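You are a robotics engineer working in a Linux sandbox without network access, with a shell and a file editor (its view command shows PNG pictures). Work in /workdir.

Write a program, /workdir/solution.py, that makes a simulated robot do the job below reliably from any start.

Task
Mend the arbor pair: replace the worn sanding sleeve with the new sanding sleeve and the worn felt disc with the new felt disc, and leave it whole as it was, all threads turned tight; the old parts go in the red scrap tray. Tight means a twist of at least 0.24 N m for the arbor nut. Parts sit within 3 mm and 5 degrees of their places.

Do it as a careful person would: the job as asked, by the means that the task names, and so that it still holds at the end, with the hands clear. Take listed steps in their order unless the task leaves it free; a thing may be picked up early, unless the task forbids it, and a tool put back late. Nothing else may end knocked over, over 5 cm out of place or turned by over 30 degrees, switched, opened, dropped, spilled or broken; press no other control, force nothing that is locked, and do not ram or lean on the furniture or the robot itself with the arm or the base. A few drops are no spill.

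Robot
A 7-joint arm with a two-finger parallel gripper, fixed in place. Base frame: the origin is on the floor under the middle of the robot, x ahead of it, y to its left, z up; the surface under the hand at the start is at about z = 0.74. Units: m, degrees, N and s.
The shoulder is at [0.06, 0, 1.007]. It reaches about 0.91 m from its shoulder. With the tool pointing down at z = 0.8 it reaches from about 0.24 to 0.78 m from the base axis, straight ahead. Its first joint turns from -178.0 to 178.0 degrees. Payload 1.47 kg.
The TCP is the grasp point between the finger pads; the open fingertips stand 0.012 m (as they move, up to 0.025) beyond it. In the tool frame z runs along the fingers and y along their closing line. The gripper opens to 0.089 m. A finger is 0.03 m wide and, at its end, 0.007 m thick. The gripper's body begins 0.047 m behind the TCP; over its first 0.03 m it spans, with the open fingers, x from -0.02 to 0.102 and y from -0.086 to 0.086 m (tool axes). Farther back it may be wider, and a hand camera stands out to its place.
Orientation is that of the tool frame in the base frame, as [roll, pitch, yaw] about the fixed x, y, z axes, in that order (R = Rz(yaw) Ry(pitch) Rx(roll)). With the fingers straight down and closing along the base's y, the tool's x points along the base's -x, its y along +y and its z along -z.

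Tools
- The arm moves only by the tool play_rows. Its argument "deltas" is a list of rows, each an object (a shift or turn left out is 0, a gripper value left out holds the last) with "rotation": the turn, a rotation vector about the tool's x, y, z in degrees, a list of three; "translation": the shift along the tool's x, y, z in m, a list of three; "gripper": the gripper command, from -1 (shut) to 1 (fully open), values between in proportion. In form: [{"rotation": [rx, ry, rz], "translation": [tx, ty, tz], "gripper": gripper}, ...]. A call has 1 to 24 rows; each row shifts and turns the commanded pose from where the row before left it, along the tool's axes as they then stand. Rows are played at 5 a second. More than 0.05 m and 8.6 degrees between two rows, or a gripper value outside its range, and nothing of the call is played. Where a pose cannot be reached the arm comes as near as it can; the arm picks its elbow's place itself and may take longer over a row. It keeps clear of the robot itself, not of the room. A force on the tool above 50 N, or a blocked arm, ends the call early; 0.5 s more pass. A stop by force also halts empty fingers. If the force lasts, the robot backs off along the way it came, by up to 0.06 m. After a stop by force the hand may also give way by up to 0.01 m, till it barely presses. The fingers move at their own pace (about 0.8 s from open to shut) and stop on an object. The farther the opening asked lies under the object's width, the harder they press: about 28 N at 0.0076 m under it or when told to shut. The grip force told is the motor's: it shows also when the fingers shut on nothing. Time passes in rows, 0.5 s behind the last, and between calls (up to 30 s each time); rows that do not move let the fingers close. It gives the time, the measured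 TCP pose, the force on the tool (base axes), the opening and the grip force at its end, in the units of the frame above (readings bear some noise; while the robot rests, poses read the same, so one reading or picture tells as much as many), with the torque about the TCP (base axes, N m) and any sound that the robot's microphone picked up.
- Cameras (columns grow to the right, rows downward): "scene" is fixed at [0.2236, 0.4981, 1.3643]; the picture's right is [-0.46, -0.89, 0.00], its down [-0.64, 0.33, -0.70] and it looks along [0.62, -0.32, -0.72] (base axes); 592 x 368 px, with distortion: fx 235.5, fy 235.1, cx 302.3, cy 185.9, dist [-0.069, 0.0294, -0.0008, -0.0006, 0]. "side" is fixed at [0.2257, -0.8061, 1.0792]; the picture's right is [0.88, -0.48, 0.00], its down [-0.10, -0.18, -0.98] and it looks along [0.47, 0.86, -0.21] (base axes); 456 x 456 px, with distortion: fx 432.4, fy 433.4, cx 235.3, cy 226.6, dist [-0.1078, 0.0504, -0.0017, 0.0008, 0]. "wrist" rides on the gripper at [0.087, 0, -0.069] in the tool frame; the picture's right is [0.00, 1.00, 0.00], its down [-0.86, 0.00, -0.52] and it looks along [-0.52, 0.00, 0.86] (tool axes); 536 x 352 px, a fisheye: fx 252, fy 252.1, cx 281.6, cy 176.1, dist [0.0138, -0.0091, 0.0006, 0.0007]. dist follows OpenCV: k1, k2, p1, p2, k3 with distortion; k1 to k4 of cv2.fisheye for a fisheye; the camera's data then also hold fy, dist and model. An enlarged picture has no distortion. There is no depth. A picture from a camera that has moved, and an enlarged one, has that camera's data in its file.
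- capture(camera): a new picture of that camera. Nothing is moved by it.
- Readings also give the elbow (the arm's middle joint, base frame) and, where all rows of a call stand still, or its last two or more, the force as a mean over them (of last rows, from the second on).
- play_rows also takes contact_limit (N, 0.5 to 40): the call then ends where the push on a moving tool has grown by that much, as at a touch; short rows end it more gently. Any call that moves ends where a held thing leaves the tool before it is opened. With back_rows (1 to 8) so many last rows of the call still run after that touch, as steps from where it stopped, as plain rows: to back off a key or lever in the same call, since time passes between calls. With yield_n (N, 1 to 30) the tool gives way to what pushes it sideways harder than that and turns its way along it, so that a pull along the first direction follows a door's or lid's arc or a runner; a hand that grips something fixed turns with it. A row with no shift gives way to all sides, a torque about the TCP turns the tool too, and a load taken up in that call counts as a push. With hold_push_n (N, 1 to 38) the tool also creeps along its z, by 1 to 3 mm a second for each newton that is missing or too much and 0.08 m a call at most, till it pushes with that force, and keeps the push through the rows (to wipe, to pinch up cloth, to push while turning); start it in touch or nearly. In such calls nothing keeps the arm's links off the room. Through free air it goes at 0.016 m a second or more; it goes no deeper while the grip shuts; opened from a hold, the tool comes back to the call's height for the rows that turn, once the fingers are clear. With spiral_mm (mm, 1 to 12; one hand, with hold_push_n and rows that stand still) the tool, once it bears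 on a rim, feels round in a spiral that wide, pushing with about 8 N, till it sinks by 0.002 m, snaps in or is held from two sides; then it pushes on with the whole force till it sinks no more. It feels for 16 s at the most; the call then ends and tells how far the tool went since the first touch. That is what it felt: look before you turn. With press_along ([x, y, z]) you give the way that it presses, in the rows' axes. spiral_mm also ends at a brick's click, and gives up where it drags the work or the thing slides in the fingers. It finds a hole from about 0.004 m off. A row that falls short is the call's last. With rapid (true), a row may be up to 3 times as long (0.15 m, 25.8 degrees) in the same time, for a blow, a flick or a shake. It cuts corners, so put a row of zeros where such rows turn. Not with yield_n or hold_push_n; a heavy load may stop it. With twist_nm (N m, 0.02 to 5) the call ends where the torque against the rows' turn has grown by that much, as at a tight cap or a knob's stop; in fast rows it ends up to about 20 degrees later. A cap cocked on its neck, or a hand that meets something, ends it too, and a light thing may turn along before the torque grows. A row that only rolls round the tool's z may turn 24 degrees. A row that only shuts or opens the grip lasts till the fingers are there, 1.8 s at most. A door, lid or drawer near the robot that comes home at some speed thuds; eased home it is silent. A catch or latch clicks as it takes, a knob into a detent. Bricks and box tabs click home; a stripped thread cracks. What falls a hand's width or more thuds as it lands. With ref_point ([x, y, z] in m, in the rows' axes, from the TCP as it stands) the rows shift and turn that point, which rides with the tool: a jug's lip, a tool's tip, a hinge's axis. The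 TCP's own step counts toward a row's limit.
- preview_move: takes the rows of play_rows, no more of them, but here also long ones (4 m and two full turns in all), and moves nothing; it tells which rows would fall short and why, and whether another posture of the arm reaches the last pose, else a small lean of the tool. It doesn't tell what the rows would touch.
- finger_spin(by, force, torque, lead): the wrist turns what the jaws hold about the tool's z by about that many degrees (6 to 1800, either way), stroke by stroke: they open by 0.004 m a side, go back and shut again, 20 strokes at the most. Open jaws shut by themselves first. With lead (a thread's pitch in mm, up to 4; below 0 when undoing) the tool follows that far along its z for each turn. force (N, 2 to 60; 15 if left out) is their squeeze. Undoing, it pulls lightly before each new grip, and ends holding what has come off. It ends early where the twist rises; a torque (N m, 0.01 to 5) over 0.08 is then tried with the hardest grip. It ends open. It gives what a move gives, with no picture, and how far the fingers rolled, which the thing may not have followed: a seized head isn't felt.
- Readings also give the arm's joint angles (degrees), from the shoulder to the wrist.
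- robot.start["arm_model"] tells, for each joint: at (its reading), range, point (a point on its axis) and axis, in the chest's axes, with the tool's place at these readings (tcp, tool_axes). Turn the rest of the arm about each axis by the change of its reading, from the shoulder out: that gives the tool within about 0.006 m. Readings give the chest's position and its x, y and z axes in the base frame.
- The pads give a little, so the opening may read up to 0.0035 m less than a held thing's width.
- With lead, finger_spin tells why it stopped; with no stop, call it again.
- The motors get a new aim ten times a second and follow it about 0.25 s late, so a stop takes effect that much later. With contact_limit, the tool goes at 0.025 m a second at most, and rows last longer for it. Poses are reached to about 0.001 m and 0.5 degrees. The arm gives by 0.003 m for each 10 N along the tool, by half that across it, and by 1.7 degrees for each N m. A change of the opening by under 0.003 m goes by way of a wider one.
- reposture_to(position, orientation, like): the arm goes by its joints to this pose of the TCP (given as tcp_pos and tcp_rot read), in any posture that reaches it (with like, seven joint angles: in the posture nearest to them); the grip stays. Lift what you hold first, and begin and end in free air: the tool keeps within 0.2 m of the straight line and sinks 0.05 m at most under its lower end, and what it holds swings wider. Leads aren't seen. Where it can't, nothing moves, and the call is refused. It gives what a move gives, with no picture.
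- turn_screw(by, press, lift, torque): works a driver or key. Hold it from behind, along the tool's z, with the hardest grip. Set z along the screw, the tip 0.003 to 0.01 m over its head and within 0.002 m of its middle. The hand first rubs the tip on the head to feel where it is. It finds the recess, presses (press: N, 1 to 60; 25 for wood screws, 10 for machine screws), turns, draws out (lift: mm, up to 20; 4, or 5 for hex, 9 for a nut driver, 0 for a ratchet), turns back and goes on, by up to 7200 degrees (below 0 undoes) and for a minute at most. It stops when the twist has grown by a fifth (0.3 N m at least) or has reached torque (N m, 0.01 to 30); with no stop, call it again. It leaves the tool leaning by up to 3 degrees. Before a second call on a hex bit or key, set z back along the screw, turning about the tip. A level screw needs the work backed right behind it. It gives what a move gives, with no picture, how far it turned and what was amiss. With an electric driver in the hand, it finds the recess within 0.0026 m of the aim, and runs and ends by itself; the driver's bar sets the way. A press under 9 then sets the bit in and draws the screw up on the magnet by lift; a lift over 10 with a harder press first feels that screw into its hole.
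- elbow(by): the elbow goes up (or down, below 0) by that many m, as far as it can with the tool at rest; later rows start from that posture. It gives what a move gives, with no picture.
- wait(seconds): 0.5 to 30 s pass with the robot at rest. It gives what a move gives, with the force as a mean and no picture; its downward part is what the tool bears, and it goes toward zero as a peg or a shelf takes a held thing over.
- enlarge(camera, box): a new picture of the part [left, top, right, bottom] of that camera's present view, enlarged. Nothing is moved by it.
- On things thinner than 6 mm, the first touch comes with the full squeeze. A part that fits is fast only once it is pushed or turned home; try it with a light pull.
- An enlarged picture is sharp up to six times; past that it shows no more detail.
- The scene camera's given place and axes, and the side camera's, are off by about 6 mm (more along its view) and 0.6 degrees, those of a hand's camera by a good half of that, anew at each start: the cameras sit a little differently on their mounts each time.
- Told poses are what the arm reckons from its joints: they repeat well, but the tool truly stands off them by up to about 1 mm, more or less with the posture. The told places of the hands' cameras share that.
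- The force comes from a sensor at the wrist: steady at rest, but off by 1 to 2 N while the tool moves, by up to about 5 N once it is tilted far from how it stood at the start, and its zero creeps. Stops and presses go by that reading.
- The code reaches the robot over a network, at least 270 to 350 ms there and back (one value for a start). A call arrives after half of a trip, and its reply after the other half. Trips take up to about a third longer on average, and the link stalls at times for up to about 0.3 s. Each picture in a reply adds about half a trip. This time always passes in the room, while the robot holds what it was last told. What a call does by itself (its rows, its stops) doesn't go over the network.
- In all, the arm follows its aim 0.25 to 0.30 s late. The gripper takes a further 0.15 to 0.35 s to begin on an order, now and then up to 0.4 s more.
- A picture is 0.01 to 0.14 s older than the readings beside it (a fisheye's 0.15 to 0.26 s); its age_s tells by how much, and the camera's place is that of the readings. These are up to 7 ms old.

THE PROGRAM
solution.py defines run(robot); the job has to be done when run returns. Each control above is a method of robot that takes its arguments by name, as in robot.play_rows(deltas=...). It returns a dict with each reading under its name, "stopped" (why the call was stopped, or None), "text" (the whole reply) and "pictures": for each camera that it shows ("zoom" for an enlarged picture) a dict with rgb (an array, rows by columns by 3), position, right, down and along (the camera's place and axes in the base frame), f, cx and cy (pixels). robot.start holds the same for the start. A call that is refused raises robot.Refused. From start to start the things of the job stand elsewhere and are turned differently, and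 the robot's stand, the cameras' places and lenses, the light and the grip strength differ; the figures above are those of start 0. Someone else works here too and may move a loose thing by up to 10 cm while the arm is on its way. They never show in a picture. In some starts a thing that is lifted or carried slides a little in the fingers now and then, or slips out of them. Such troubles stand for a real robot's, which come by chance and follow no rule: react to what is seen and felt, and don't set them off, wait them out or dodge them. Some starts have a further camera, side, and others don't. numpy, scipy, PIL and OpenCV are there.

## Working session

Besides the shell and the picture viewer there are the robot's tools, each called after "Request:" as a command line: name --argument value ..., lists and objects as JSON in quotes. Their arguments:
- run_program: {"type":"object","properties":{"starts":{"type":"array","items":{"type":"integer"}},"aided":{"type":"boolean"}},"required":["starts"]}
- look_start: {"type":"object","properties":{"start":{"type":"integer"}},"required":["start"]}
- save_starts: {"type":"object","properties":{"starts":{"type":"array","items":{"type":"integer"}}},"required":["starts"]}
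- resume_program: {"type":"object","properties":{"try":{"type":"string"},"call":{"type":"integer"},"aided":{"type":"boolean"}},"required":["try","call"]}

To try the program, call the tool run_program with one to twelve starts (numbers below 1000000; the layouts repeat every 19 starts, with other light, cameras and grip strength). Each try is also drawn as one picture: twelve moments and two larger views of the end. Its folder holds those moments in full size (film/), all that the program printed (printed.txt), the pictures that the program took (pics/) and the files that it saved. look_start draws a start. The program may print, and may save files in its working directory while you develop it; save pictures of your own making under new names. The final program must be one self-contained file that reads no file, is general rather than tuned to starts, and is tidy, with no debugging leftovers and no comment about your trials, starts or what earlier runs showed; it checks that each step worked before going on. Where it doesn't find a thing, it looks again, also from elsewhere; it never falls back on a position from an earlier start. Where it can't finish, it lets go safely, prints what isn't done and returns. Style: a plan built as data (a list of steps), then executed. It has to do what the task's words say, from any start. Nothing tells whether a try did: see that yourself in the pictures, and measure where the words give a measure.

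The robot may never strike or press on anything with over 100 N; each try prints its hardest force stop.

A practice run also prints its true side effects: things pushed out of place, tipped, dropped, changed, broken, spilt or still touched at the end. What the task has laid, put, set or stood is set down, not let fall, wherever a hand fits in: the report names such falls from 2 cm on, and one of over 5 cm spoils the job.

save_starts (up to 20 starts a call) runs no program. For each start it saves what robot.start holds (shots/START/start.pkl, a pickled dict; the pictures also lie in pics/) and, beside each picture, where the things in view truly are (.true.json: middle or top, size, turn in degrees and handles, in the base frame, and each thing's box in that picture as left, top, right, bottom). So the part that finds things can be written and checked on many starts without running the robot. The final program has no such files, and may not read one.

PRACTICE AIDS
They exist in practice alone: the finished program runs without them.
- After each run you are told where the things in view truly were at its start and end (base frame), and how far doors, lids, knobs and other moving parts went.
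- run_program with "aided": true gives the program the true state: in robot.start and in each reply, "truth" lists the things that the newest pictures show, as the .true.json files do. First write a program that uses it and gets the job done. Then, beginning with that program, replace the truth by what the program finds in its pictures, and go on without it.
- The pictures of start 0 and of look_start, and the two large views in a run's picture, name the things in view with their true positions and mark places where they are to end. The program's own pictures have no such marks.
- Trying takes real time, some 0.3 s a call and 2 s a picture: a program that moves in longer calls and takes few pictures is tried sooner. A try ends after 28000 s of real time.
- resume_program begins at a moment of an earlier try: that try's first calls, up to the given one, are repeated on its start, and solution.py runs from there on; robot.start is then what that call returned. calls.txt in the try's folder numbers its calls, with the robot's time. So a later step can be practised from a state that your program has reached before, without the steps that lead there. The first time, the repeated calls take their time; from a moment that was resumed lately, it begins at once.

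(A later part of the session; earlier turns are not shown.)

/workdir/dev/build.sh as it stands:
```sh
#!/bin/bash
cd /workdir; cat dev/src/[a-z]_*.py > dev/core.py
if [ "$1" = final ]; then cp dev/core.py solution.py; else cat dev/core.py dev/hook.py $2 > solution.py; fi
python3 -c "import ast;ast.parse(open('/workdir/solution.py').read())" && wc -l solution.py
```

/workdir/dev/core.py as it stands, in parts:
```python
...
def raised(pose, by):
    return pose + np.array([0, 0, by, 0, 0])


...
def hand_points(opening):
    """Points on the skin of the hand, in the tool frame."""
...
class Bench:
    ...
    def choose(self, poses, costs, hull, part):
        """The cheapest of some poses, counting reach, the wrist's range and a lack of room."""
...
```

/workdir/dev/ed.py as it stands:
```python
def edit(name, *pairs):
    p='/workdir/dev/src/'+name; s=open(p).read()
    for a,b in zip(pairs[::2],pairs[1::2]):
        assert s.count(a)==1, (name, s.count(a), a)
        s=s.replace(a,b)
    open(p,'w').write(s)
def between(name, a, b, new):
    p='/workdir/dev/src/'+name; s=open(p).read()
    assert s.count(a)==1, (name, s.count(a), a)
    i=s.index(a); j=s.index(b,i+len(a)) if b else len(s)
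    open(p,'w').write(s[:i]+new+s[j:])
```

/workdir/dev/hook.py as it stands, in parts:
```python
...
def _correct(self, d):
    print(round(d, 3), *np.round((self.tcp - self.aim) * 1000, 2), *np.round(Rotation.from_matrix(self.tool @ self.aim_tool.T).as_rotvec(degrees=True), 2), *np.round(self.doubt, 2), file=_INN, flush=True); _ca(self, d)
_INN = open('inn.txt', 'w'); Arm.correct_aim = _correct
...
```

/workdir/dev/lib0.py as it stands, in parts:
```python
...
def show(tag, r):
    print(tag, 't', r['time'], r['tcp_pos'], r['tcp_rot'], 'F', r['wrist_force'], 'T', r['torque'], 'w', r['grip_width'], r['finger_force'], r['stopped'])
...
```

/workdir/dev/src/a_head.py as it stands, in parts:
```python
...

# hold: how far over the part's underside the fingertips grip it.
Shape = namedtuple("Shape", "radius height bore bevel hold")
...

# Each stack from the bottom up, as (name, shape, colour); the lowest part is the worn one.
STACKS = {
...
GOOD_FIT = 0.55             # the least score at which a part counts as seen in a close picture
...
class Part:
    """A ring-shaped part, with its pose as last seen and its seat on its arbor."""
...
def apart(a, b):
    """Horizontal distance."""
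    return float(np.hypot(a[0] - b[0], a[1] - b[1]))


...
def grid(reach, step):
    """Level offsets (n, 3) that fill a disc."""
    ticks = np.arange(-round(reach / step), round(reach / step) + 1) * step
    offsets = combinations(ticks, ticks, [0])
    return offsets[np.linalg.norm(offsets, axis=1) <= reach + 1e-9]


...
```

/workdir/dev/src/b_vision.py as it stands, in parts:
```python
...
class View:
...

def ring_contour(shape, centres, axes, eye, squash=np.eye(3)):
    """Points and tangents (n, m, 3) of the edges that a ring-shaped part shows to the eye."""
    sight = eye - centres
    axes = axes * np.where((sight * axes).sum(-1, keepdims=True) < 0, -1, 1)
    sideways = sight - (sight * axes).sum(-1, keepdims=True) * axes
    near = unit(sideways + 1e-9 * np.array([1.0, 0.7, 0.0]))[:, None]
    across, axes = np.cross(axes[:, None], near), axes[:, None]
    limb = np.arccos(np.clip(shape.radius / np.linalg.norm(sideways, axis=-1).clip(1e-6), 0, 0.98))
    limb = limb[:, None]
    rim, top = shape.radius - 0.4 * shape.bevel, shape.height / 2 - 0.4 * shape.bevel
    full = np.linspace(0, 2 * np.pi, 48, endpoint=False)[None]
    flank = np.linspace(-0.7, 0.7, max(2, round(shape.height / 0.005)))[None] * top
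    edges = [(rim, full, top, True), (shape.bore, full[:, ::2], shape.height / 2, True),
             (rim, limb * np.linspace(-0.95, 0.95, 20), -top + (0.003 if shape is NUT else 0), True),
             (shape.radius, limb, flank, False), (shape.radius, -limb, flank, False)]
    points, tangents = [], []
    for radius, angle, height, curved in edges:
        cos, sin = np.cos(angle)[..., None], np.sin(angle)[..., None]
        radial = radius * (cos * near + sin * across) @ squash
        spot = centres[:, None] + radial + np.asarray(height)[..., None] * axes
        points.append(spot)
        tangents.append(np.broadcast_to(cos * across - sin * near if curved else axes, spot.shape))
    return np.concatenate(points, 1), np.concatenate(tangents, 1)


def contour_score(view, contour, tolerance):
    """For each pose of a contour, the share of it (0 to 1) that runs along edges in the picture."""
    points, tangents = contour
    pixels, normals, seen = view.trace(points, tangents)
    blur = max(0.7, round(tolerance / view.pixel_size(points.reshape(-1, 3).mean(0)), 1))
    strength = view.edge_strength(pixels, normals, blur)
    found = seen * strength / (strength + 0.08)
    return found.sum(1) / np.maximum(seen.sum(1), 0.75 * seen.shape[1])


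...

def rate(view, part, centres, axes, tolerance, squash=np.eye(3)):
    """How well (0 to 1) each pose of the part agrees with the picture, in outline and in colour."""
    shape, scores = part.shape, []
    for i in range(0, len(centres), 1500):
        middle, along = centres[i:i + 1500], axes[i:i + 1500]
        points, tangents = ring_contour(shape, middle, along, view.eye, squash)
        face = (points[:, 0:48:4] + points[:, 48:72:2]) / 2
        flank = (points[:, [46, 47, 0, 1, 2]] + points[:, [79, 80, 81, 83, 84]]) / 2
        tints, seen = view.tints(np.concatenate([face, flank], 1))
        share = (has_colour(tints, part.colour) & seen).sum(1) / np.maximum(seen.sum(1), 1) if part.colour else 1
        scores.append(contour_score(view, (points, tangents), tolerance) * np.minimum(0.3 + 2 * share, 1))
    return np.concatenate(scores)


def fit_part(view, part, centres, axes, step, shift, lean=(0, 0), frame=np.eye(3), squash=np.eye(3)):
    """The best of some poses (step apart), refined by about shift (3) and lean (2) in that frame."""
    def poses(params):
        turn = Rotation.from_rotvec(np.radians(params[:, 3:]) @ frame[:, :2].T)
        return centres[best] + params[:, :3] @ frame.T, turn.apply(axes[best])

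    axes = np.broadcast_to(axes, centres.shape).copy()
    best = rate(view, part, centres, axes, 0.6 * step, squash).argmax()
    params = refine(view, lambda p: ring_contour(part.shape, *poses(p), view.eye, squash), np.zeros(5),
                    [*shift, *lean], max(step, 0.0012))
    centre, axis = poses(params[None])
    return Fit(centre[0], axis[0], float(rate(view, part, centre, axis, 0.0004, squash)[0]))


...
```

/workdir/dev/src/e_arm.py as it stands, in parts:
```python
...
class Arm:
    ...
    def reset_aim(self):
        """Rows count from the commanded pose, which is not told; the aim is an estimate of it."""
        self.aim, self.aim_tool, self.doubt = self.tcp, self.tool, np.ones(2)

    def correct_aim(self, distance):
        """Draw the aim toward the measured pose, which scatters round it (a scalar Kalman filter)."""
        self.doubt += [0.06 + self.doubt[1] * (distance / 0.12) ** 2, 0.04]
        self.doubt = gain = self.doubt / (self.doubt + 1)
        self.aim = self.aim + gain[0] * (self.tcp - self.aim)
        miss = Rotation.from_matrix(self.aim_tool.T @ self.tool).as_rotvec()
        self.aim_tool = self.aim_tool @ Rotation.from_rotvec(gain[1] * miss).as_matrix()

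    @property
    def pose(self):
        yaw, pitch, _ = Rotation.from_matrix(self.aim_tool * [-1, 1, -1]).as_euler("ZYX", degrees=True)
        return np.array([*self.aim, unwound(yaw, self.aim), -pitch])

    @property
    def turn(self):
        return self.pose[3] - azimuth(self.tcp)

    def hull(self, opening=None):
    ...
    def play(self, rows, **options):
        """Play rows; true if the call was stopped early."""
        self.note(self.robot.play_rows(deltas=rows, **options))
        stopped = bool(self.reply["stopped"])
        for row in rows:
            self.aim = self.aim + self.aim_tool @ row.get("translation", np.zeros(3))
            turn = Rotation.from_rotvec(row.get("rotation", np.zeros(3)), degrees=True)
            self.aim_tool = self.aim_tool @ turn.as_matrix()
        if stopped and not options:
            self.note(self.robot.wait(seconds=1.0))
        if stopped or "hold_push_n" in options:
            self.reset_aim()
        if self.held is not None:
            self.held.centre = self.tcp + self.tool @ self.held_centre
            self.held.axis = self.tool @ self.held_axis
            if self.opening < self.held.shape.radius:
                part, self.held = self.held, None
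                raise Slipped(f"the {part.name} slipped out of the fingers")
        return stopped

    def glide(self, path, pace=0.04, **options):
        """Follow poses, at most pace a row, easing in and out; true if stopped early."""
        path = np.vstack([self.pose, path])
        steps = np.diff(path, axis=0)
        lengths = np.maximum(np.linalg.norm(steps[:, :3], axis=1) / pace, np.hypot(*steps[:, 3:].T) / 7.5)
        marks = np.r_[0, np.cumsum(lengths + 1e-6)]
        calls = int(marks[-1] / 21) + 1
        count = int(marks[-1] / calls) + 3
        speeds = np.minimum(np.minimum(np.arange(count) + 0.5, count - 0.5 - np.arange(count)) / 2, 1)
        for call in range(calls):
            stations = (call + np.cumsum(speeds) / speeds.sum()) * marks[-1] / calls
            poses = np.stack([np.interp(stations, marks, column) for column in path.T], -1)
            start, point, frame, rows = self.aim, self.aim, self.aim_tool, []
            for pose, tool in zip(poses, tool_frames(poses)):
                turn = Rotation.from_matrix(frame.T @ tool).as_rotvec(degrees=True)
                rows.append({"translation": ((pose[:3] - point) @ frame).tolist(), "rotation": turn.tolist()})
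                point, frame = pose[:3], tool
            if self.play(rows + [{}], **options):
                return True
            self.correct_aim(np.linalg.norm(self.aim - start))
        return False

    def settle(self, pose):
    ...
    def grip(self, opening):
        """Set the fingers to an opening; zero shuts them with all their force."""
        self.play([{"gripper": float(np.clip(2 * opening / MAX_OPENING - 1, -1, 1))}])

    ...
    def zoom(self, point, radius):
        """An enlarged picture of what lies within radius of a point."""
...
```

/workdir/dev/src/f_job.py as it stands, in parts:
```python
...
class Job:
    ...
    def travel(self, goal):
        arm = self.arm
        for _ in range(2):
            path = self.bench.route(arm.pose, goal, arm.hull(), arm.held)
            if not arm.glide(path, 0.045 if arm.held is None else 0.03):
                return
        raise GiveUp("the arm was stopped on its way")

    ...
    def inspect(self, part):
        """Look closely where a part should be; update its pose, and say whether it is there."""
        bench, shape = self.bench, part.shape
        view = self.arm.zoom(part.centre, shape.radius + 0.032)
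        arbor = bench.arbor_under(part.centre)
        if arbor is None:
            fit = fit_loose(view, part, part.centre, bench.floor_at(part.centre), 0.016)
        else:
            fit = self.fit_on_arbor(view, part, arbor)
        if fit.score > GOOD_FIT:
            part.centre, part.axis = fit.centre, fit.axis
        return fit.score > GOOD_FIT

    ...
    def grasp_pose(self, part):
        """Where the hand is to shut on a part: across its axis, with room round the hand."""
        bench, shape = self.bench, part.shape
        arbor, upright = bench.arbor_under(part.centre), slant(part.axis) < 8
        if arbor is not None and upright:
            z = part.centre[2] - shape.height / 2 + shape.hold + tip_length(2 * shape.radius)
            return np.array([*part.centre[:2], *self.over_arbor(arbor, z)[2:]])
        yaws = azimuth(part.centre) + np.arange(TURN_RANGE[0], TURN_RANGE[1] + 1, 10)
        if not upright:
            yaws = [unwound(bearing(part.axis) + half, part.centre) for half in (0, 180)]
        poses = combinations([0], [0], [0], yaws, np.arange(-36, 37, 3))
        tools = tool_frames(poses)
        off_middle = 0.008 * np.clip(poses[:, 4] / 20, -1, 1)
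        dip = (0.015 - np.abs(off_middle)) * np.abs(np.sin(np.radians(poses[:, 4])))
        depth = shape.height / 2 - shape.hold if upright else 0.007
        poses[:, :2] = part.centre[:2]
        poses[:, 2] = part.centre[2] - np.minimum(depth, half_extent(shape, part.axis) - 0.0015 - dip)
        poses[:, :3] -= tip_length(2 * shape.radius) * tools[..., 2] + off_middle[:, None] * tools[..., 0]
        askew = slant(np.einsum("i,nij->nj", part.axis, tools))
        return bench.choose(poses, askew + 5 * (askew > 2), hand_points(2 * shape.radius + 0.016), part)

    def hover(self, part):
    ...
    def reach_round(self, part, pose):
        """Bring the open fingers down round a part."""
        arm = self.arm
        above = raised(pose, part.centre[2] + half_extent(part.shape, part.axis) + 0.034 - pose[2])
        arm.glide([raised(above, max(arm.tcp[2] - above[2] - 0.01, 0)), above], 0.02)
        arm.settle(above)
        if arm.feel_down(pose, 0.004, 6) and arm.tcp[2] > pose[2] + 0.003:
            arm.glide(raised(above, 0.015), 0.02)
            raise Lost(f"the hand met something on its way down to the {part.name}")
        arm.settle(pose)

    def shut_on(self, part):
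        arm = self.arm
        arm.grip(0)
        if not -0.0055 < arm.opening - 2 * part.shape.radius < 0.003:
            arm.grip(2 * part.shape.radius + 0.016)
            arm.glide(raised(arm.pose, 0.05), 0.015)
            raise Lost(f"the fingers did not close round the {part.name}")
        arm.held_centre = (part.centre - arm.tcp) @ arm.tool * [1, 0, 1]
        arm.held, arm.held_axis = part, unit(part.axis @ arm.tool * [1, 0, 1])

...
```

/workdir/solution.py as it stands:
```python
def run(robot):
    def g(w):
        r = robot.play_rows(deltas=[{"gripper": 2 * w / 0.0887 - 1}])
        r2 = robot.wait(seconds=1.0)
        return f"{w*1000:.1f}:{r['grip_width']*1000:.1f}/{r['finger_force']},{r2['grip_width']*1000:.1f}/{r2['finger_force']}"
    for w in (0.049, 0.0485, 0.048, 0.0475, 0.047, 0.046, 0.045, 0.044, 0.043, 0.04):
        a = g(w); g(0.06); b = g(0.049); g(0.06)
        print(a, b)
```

```bash
cd /workdir; cat > /tmp/e1.py <<'E'
exec(open('/workdir/dev/ed.py').read())
between('a_head.py','# hold: how far','# Each stack from', '''# hold: how far over the part's underside the fingertips grip it; squeeze: how far under its width
# they are told to go (a hard grip makes a sleeve too oval for its drum); waist: its narrower foot.
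Shape = namedtuple("Shape", "radius height bore bevel hold squeeze waist", defaults=(0,))
NUT = Shape(0.017, 0.015, 0.0052, 0.0003, 0.003, 0.034, 0.003)
SPACER = Shape(0.015, 0.012, 0.0058, 0.0007, 0.0015, 0.03)
FLANGE = Shape(0.025, 0.008, 0.0058, 0.0007, 0.0015, 0.05)
SLEEVE = Shape(0.025, 0.038, 0.0222, 0.0007, 0.020, 0.0032)
DISC = Shape(0.029, 0.016, 0.0058, 0.0010, 0.006, 0.008)

''')
edit('b_vision.py', 'eye, squash=np.eye(3)):', 'eye):', '-top + (0.003 if shape is NUT else 0)', 'shape.waist - top',
 '''        radial = radius * (cos * near + sin * across) @ squash
        spot = centres[:, None] + radial + np''', '''        spot = centres[:, None] + radius * (cos * near + sin * across) + np''',
 'tolerance, squash=np.eye(3)):', 'tolerance):', 'along, view.eye, squash)', 'along, view.eye)',
 'frame=np.eye(3), squash=np.eye(3)):', 'frame=np.eye(3)):', '0.6 * step, squash)', '0.6 * step)',
 '*poses(p), view.eye, squash)', '*poses(p), view.eye)', '0.0004, squash)', '0.0004)')
between('f_job.py', '''        arm = self.arm
        part = Part(arm.held.name''', '        if fit.score > GOOD_FIT:\n            arm.held_centre', '''        arm, shape = self.arm, self.arm.held.shape
        # In the hand's shade the part's colour does not count, and its bevels hardly show.
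        part = Part(arm.held.name, shape._replace(radius=shape.radius - 0.45 * shape.bevel), None, None)
        centre, axis = arm.tcp + arm.tool @ arm.held_centre, arm.tool @ arm.held_axis
        view = arm.zoom(centre, shape.radius + 0.024)
        line = centre + np.arange(-0.006, 0.0061, 0.0007)[:, None] * arm.tool[:, 0]
        fit = fit_part(view, part, line, axis, 0.001, (0.002, 0.001, 0.0002), (0, 1), arm.tool)
        shifts = grid(0.015, 0.0015)[:, [0, 2, 1]] @ arm.tool.T
        leans = Rotation.from_rotvec(np.radians(np.arange(-36, 37, 6))[:, None] * arm.tool[:, 1]).apply(axis)
        slid = fit_part(view, part, np.repeat(centre + shifts, len(leans), 0), np.tile(leans, (len(shifts), 1)),
                        0.0015, (0.003, 0.001, 0.003), (1, 4), arm.tool)
        if slid.score > fit.score + 0.06:
            fit = slid
''')
edit('f_job.py', '''        arm.grip(0)
        if not -0.0055 < arm.opening - 2 * part.shape.radius < 0.003:
''', '''        arm.grip(2 * part.shape.radius - part.shape.squeeze)
        if not -min(0.0055, 0.7 * part.shape.squeeze) < arm.opening - 2 * part.shape.radius < 0.003:
''',
'''        arm.glide([raised(above, max(arm.tcp[2] - above[2] - 0.01, 0)), above], 0.02)
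''', '''        self.travel(above)
''',
'''        return bench.choose(poses, askew + 5 * (askew > 2), hand_points(2 * shape.radius + 0.016), part)
''', '''        change = np.abs(poses[:, 3] - self.arm.pose[3]) * (apart(self.arm.tcp, part.centre) < 0.04)
        costs = askew + 5 * (askew > 2) + 0.03 * change
        return bench.choose(poses, costs, hand_points(2 * shape.radius + 0.016), part)
''')
edit('e_arm.py', '''            if self.opening < self.held.shape.radius:
''', '''            width = 2 * self.held.shape.radius
            if self.opening < max(width / 2, width - 0.8 * self.held.shape.squeeze):
''',
'''            if self.play(rows + [{}], **options):
                return True
            self.correct_aim(np.linalg.norm(self.aim - start))
        return False
''', '''            if self.play(rows + [{}], **options) or not self.correct_aim(np.linalg.norm(self.aim - start)):
                return True
        return False
''')
between('e_arm.py', '    def correct_aim', '    @property\n    def pose', '''    def correct_aim(self, distance):
        """Draw the aim toward the measured pose (a scalar Kalman filter); false if the arm fell short."""
        gap, miss = self.tcp - self.aim, Rotation.from_matrix(self.aim_tool.T @ self.tool).as_rotvec()
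        excess = max(np.linalg.norm(gap) / 0.0025, np.degrees(np.linalg.norm(miss)) / 1.5)
        self.doubt += [0.06 + self.doubt[1] * (distance / 0.12) ** 2, 0.04]
        self.doubt = gain = self.doubt / (self.doubt + 1)
        self.aim = self.aim + gain[0] * gap
        self.aim_tool = self.aim_tool @ Rotation.from_rotvec(gain[1] * miss).as_matrix()
        if excess > 1:
            self.reset_aim()
        return excess < 5

''')
E
python3 /tmp/e1.py; sed -i 's/file=_INN, flush=True); _ca(self, d)/file=_INN, flush=True); r = _ca(self, d); (r or _P("SHORT")); return r/' dev/hook.py; sed -n 276,292p dev/src/f_job.py; cat dev/src/c_survey.py
```

```text
        bench, part = self.bench, self.arm.held
        spots = self.overview.plane(0)[self.bare_table & self.overview.within(SHOULDER, 0.665)]
        spots = spots[np.linalg.norm(spots[:, :2] - SHOULDER[:2], axis=1) > 0.35][::17]
        room = np.minimum(box_distance(spots, bench.plate, PLATE_SIZE) - 0.02,
                          np.minimum(box_distance(spots, bench.tray, TRAY_SIZE), bench.leaflet_distance(spots) - 0.1))
        for other in bench.others(part):
            room = np.minimum(room, np.linalg.norm(spots[:, :2] - other.centre[:2], axis=1) - other.shape.radius)
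        costs = 50 * np.linalg.norm(spots[:, :2] - part.centre[:2], axis=1) + 1000 * np.maximum(0.07 - room, 0)
        for _ in range(3):
            best = costs.argsort()[:25]
            if self.set_down(spots[best], costs[best]):
                return
            costs += 100 * (np.linalg.norm(spots[:, :2] - part.centre[:2], axis=1) < 0.08)
        raise GiveUp(f"no place was found for the {part.name}")

    def put_in_tray(self):
        """Stand the held part in the tray; the first one goes to an end, to leave room for the next."""
# ---------------------------------------------------------------------------------- the survey

Spot = namedtuple("Spot", "xy yaw score")


class Survey:
    """Wide pictures of the bench, laid onto level planes as maps of colour."""

    CELL = 0.004

    def __init__(self, views, table):
        self.views, self.table = views, table
        x, y = np.arange(-0.1, 1.1, self.CELL), np.arange(-1.05, 0.8, self.CELL)
        self.xy = np.stack(np.meshgrid(x, y, indexing="ij"), -1)

    def plane(self, height):
        return np.dstack([self.xy, np.full(self.xy.shape[:2], self.table + height)])

    def within(self, xy, reach):
        return np.linalg.norm(self.xy - xy[:2], axis=-1) < reach

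    def table_tint(self):
        """The tint of most of the ground within the arm's reach."""
        points = self.plane(0)[self.within(SHOULDER, 0.69) & ~self.within(SHOULDER, 0.35)]
        tints = np.vstack([tint[seen] for tint, seen in (view.tints(points) for view in self.views)])
        return np.median(tints[tints.max(1) < 1.25 * tints.min(1)], 0)

    def map(self, colour, height):
        """For each cell, how surely that colour lies at that height; the steepest views count most."""
        points = self.plane(height)
        total, weights = 0.0, 1e-9
        for view in self.views:
            tints, seen = view.tints(points)
            weight = seen * unit(view.eye - points)[..., 2] ** 16
            shows = has_colour(tints, colour) & (has_colour(tints, "table") == (colour == "table"))
            total, weights = total + weight * shows, weights + weight
        return (total / weights).astype(np.float32)

    def steepest(self, point, count):
        """The views that show a point best."""
        around = point + grid(0.02, 0.02)
        views = [view for view in self.views if view.sees(around, view.project(around)).all()]
        return sorted(views, key=lambda view: -unit(view.eye - point)[2])[:count]

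    def match(self, chart, pattern, size, yaws=(0,), allowed=True):
        """Where a map best shows a pattern(u, v), which is 1 on the thing and -1 beside it."""
        ticks = np.arange(-int(size / self.CELL), int(size / self.CELL) + 1) * self.CELL
        x, y = np.meshgrid(ticks, ticks, indexing="ij")
        best = Spot(SHOULDER[:2], 0.0, -1.0)
        for yaw in yaws:
            cos, sin = heading(yaw)
            mask = pattern(cos * x + sin * y, cos * y - sin * x)
            kernel = (mask > 0) / (mask > 0).sum() - (mask < 0) / (mask < 0).sum()
            scores = cv2.filter2D(chart, -1, kernel.astype(np.float32), borderType=cv2.BORDER_CONSTANT)
            scores = np.where(allowed, scores, -1)
            cell = np.unravel_index(scores.argmax(), scores.shape)
            if scores[cell] > best.score:
                best = Spot(self.xy[cell], float(yaw), float(scores[cell]))
        return best

    def slab(self, chart, size, allowed=True):
        def pattern(u, v):
            outside = np.maximum(np.abs(u) - size[0] / 2, np.abs(v) - size[1] / 2)
            return (outside < 0) * 1 - ((outside > 0.004) & (outside < 0.03))
        return self.match(chart, pattern, size[0] * 0.8, range(0, 180, 3), allowed)

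    def arbor_pair(self, sand, buff):
        """The middle between the nuts on the green plate; the yaw points from buff to sand."""
        plate = self.slab(self.map("green", PLATE_SIZE[2]), PLATE_SIZE, self.within(SHOULDER, 0.85))
        ends, score = [], 1.0
        for side in (1, -1):
            height = self.table + (sand.nut.seat + buff.nut.seat + NUT.height) / 2
            guess = at_height(plate.xy + side * ARBOR_SPACING / 2 * heading(plate.yaw), height)
            fits = [fit_upright(view, sand.nut, guess, 0.06, 0.002) for view in self.steepest(guess, 1)]
            ends.append(fits[0].centre[:2] if fits else guess[:2])
            score = min(score, fits[0].score if fits else 0.0)
        yellow = self.map("yellow", 0.06)
        ends.sort(key=lambda end: yellow[self.within(end, 0.045)].sum())
        spaced = abs(apart(*ends) - ARBOR_SPACING) < 0.015
        return Spot((ends[0] + ends[1]) / 2, bearing(ends[0] - ends[1]), score * spaced * (plate.score > 0.25))

    def tray(self, near, reach):
        return self.slab(self.map("red", TRAY_SIZE[2] * 0.8), TRAY_SIZE, self.within(near, reach))

    def leaflet(self, near):
        """The middle of the leaflet's front foot; its yaw points from there to its back."""
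        def pattern(u, v):
            paper = (u > 0) & (u < 0.03) & (np.abs(v) < LEAFLET_SIZE[0] / 2)
            around = (u > -0.02) & (u < 0.015) & (np.abs(v) < LEAFLET_SIZE[0] / 2 + 0.05)
            return 1 * paper - (around & ~paper)
        chart = cv2.morphologyEx(self.map("white", 0), cv2.MORPH_CLOSE, np.ones((3, 3)))
        yaws = azimuth(near) + np.arange(-60, 61, 2)
        return self.match(chart, pattern, LEAFLET_SIZE[0] * 0.65, yaws, self.within(near, 0.4))

    def find(self, part, allowed, floor_at):
        """The likeliest pose of a loose part among the blobs of its colour, or None."""
        def pattern(u, v):
            outside = np.hypot(u, v) - part.shape.radius
            return (outside < 0) * 1 - ((outside > 0.008) & (outside < 0.022))

        chart, fits = self.map(part.colour, part.shape.height * 0.6), []
        for _ in range(6):
            blob = self.match(chart, pattern, part.shape.radius + 0.022, allowed=allowed)
            if blob.score < 0.08:
                break
            allowed = allowed & ~self.within(blob.xy, 0.025)
            floor = floor_at(blob.xy)
            fits += [fit_loose(view, part, blob.xy, floor, 0.018, 0.002)
                     for view in self.steepest(at_height(blob.xy, floor), 2)]
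            if any(fit.score > 0.72 for fit in fits):
                break
        return max((fit for fit in fits if fit.score > 0.4), key=lambda fit: fit.score, default=None)


def tray_contour(params, table):
    """Points and tangents of the tray's rim, for each (x, y, yaw)."""
    long = np.stack([*heading(params[:, 2]), 0 * params[:, 2]], -1)[:, None]
    short = np.cross(UP, long)
    middle = np.c_[params[:, :2], np.full(len(params), table + TRAY_SIZE[2])][:, None]
    steps = np.linspace(-0.42, 0.42, 20)[None, :, None]
    points, tangents = [], []
    for along, length, out, width in ((long, TRAY_SIZE[0], short, TRAY_SIZE[1]),
                                      (short, TRAY_SIZE[1], long, TRAY_SIZE[0])):
        for side in (0.5, -0.5):
            points.append(middle + side * width * out + steps * length * along)
            tangents.append(np.broadcast_to(along, points[-1].shape))
    return np.concatenate(points, 1), np.concatenate(tangents, 1)


def fit_tray(view, guess, table):
    """The tray's rim, near a guess from its colour."""
    def contour(params):
        return tray_contour(params, table)

    trials = np.vstack([[*guess.xy, guess.yaw + turn] + grid(0.024, 0.003) for turn in (-6, -3, 0, 3, 6)])
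    params = refine(view, contour, trials[contour_score(view, contour(trials), 0.002).argmax()], [0.005, 0.005, 3])
    return Spot(params[:2], params[2], min(guess.score, contour_score(view, contour(params[None]), 0.001)[0]))
```

```bash
cd /workdir; dev/build.sh; python3 -c "
import ast;ast.parse(open('solution.py').read())"; grep -n "squash" solution.py
```

```text
1478 solution.py
```

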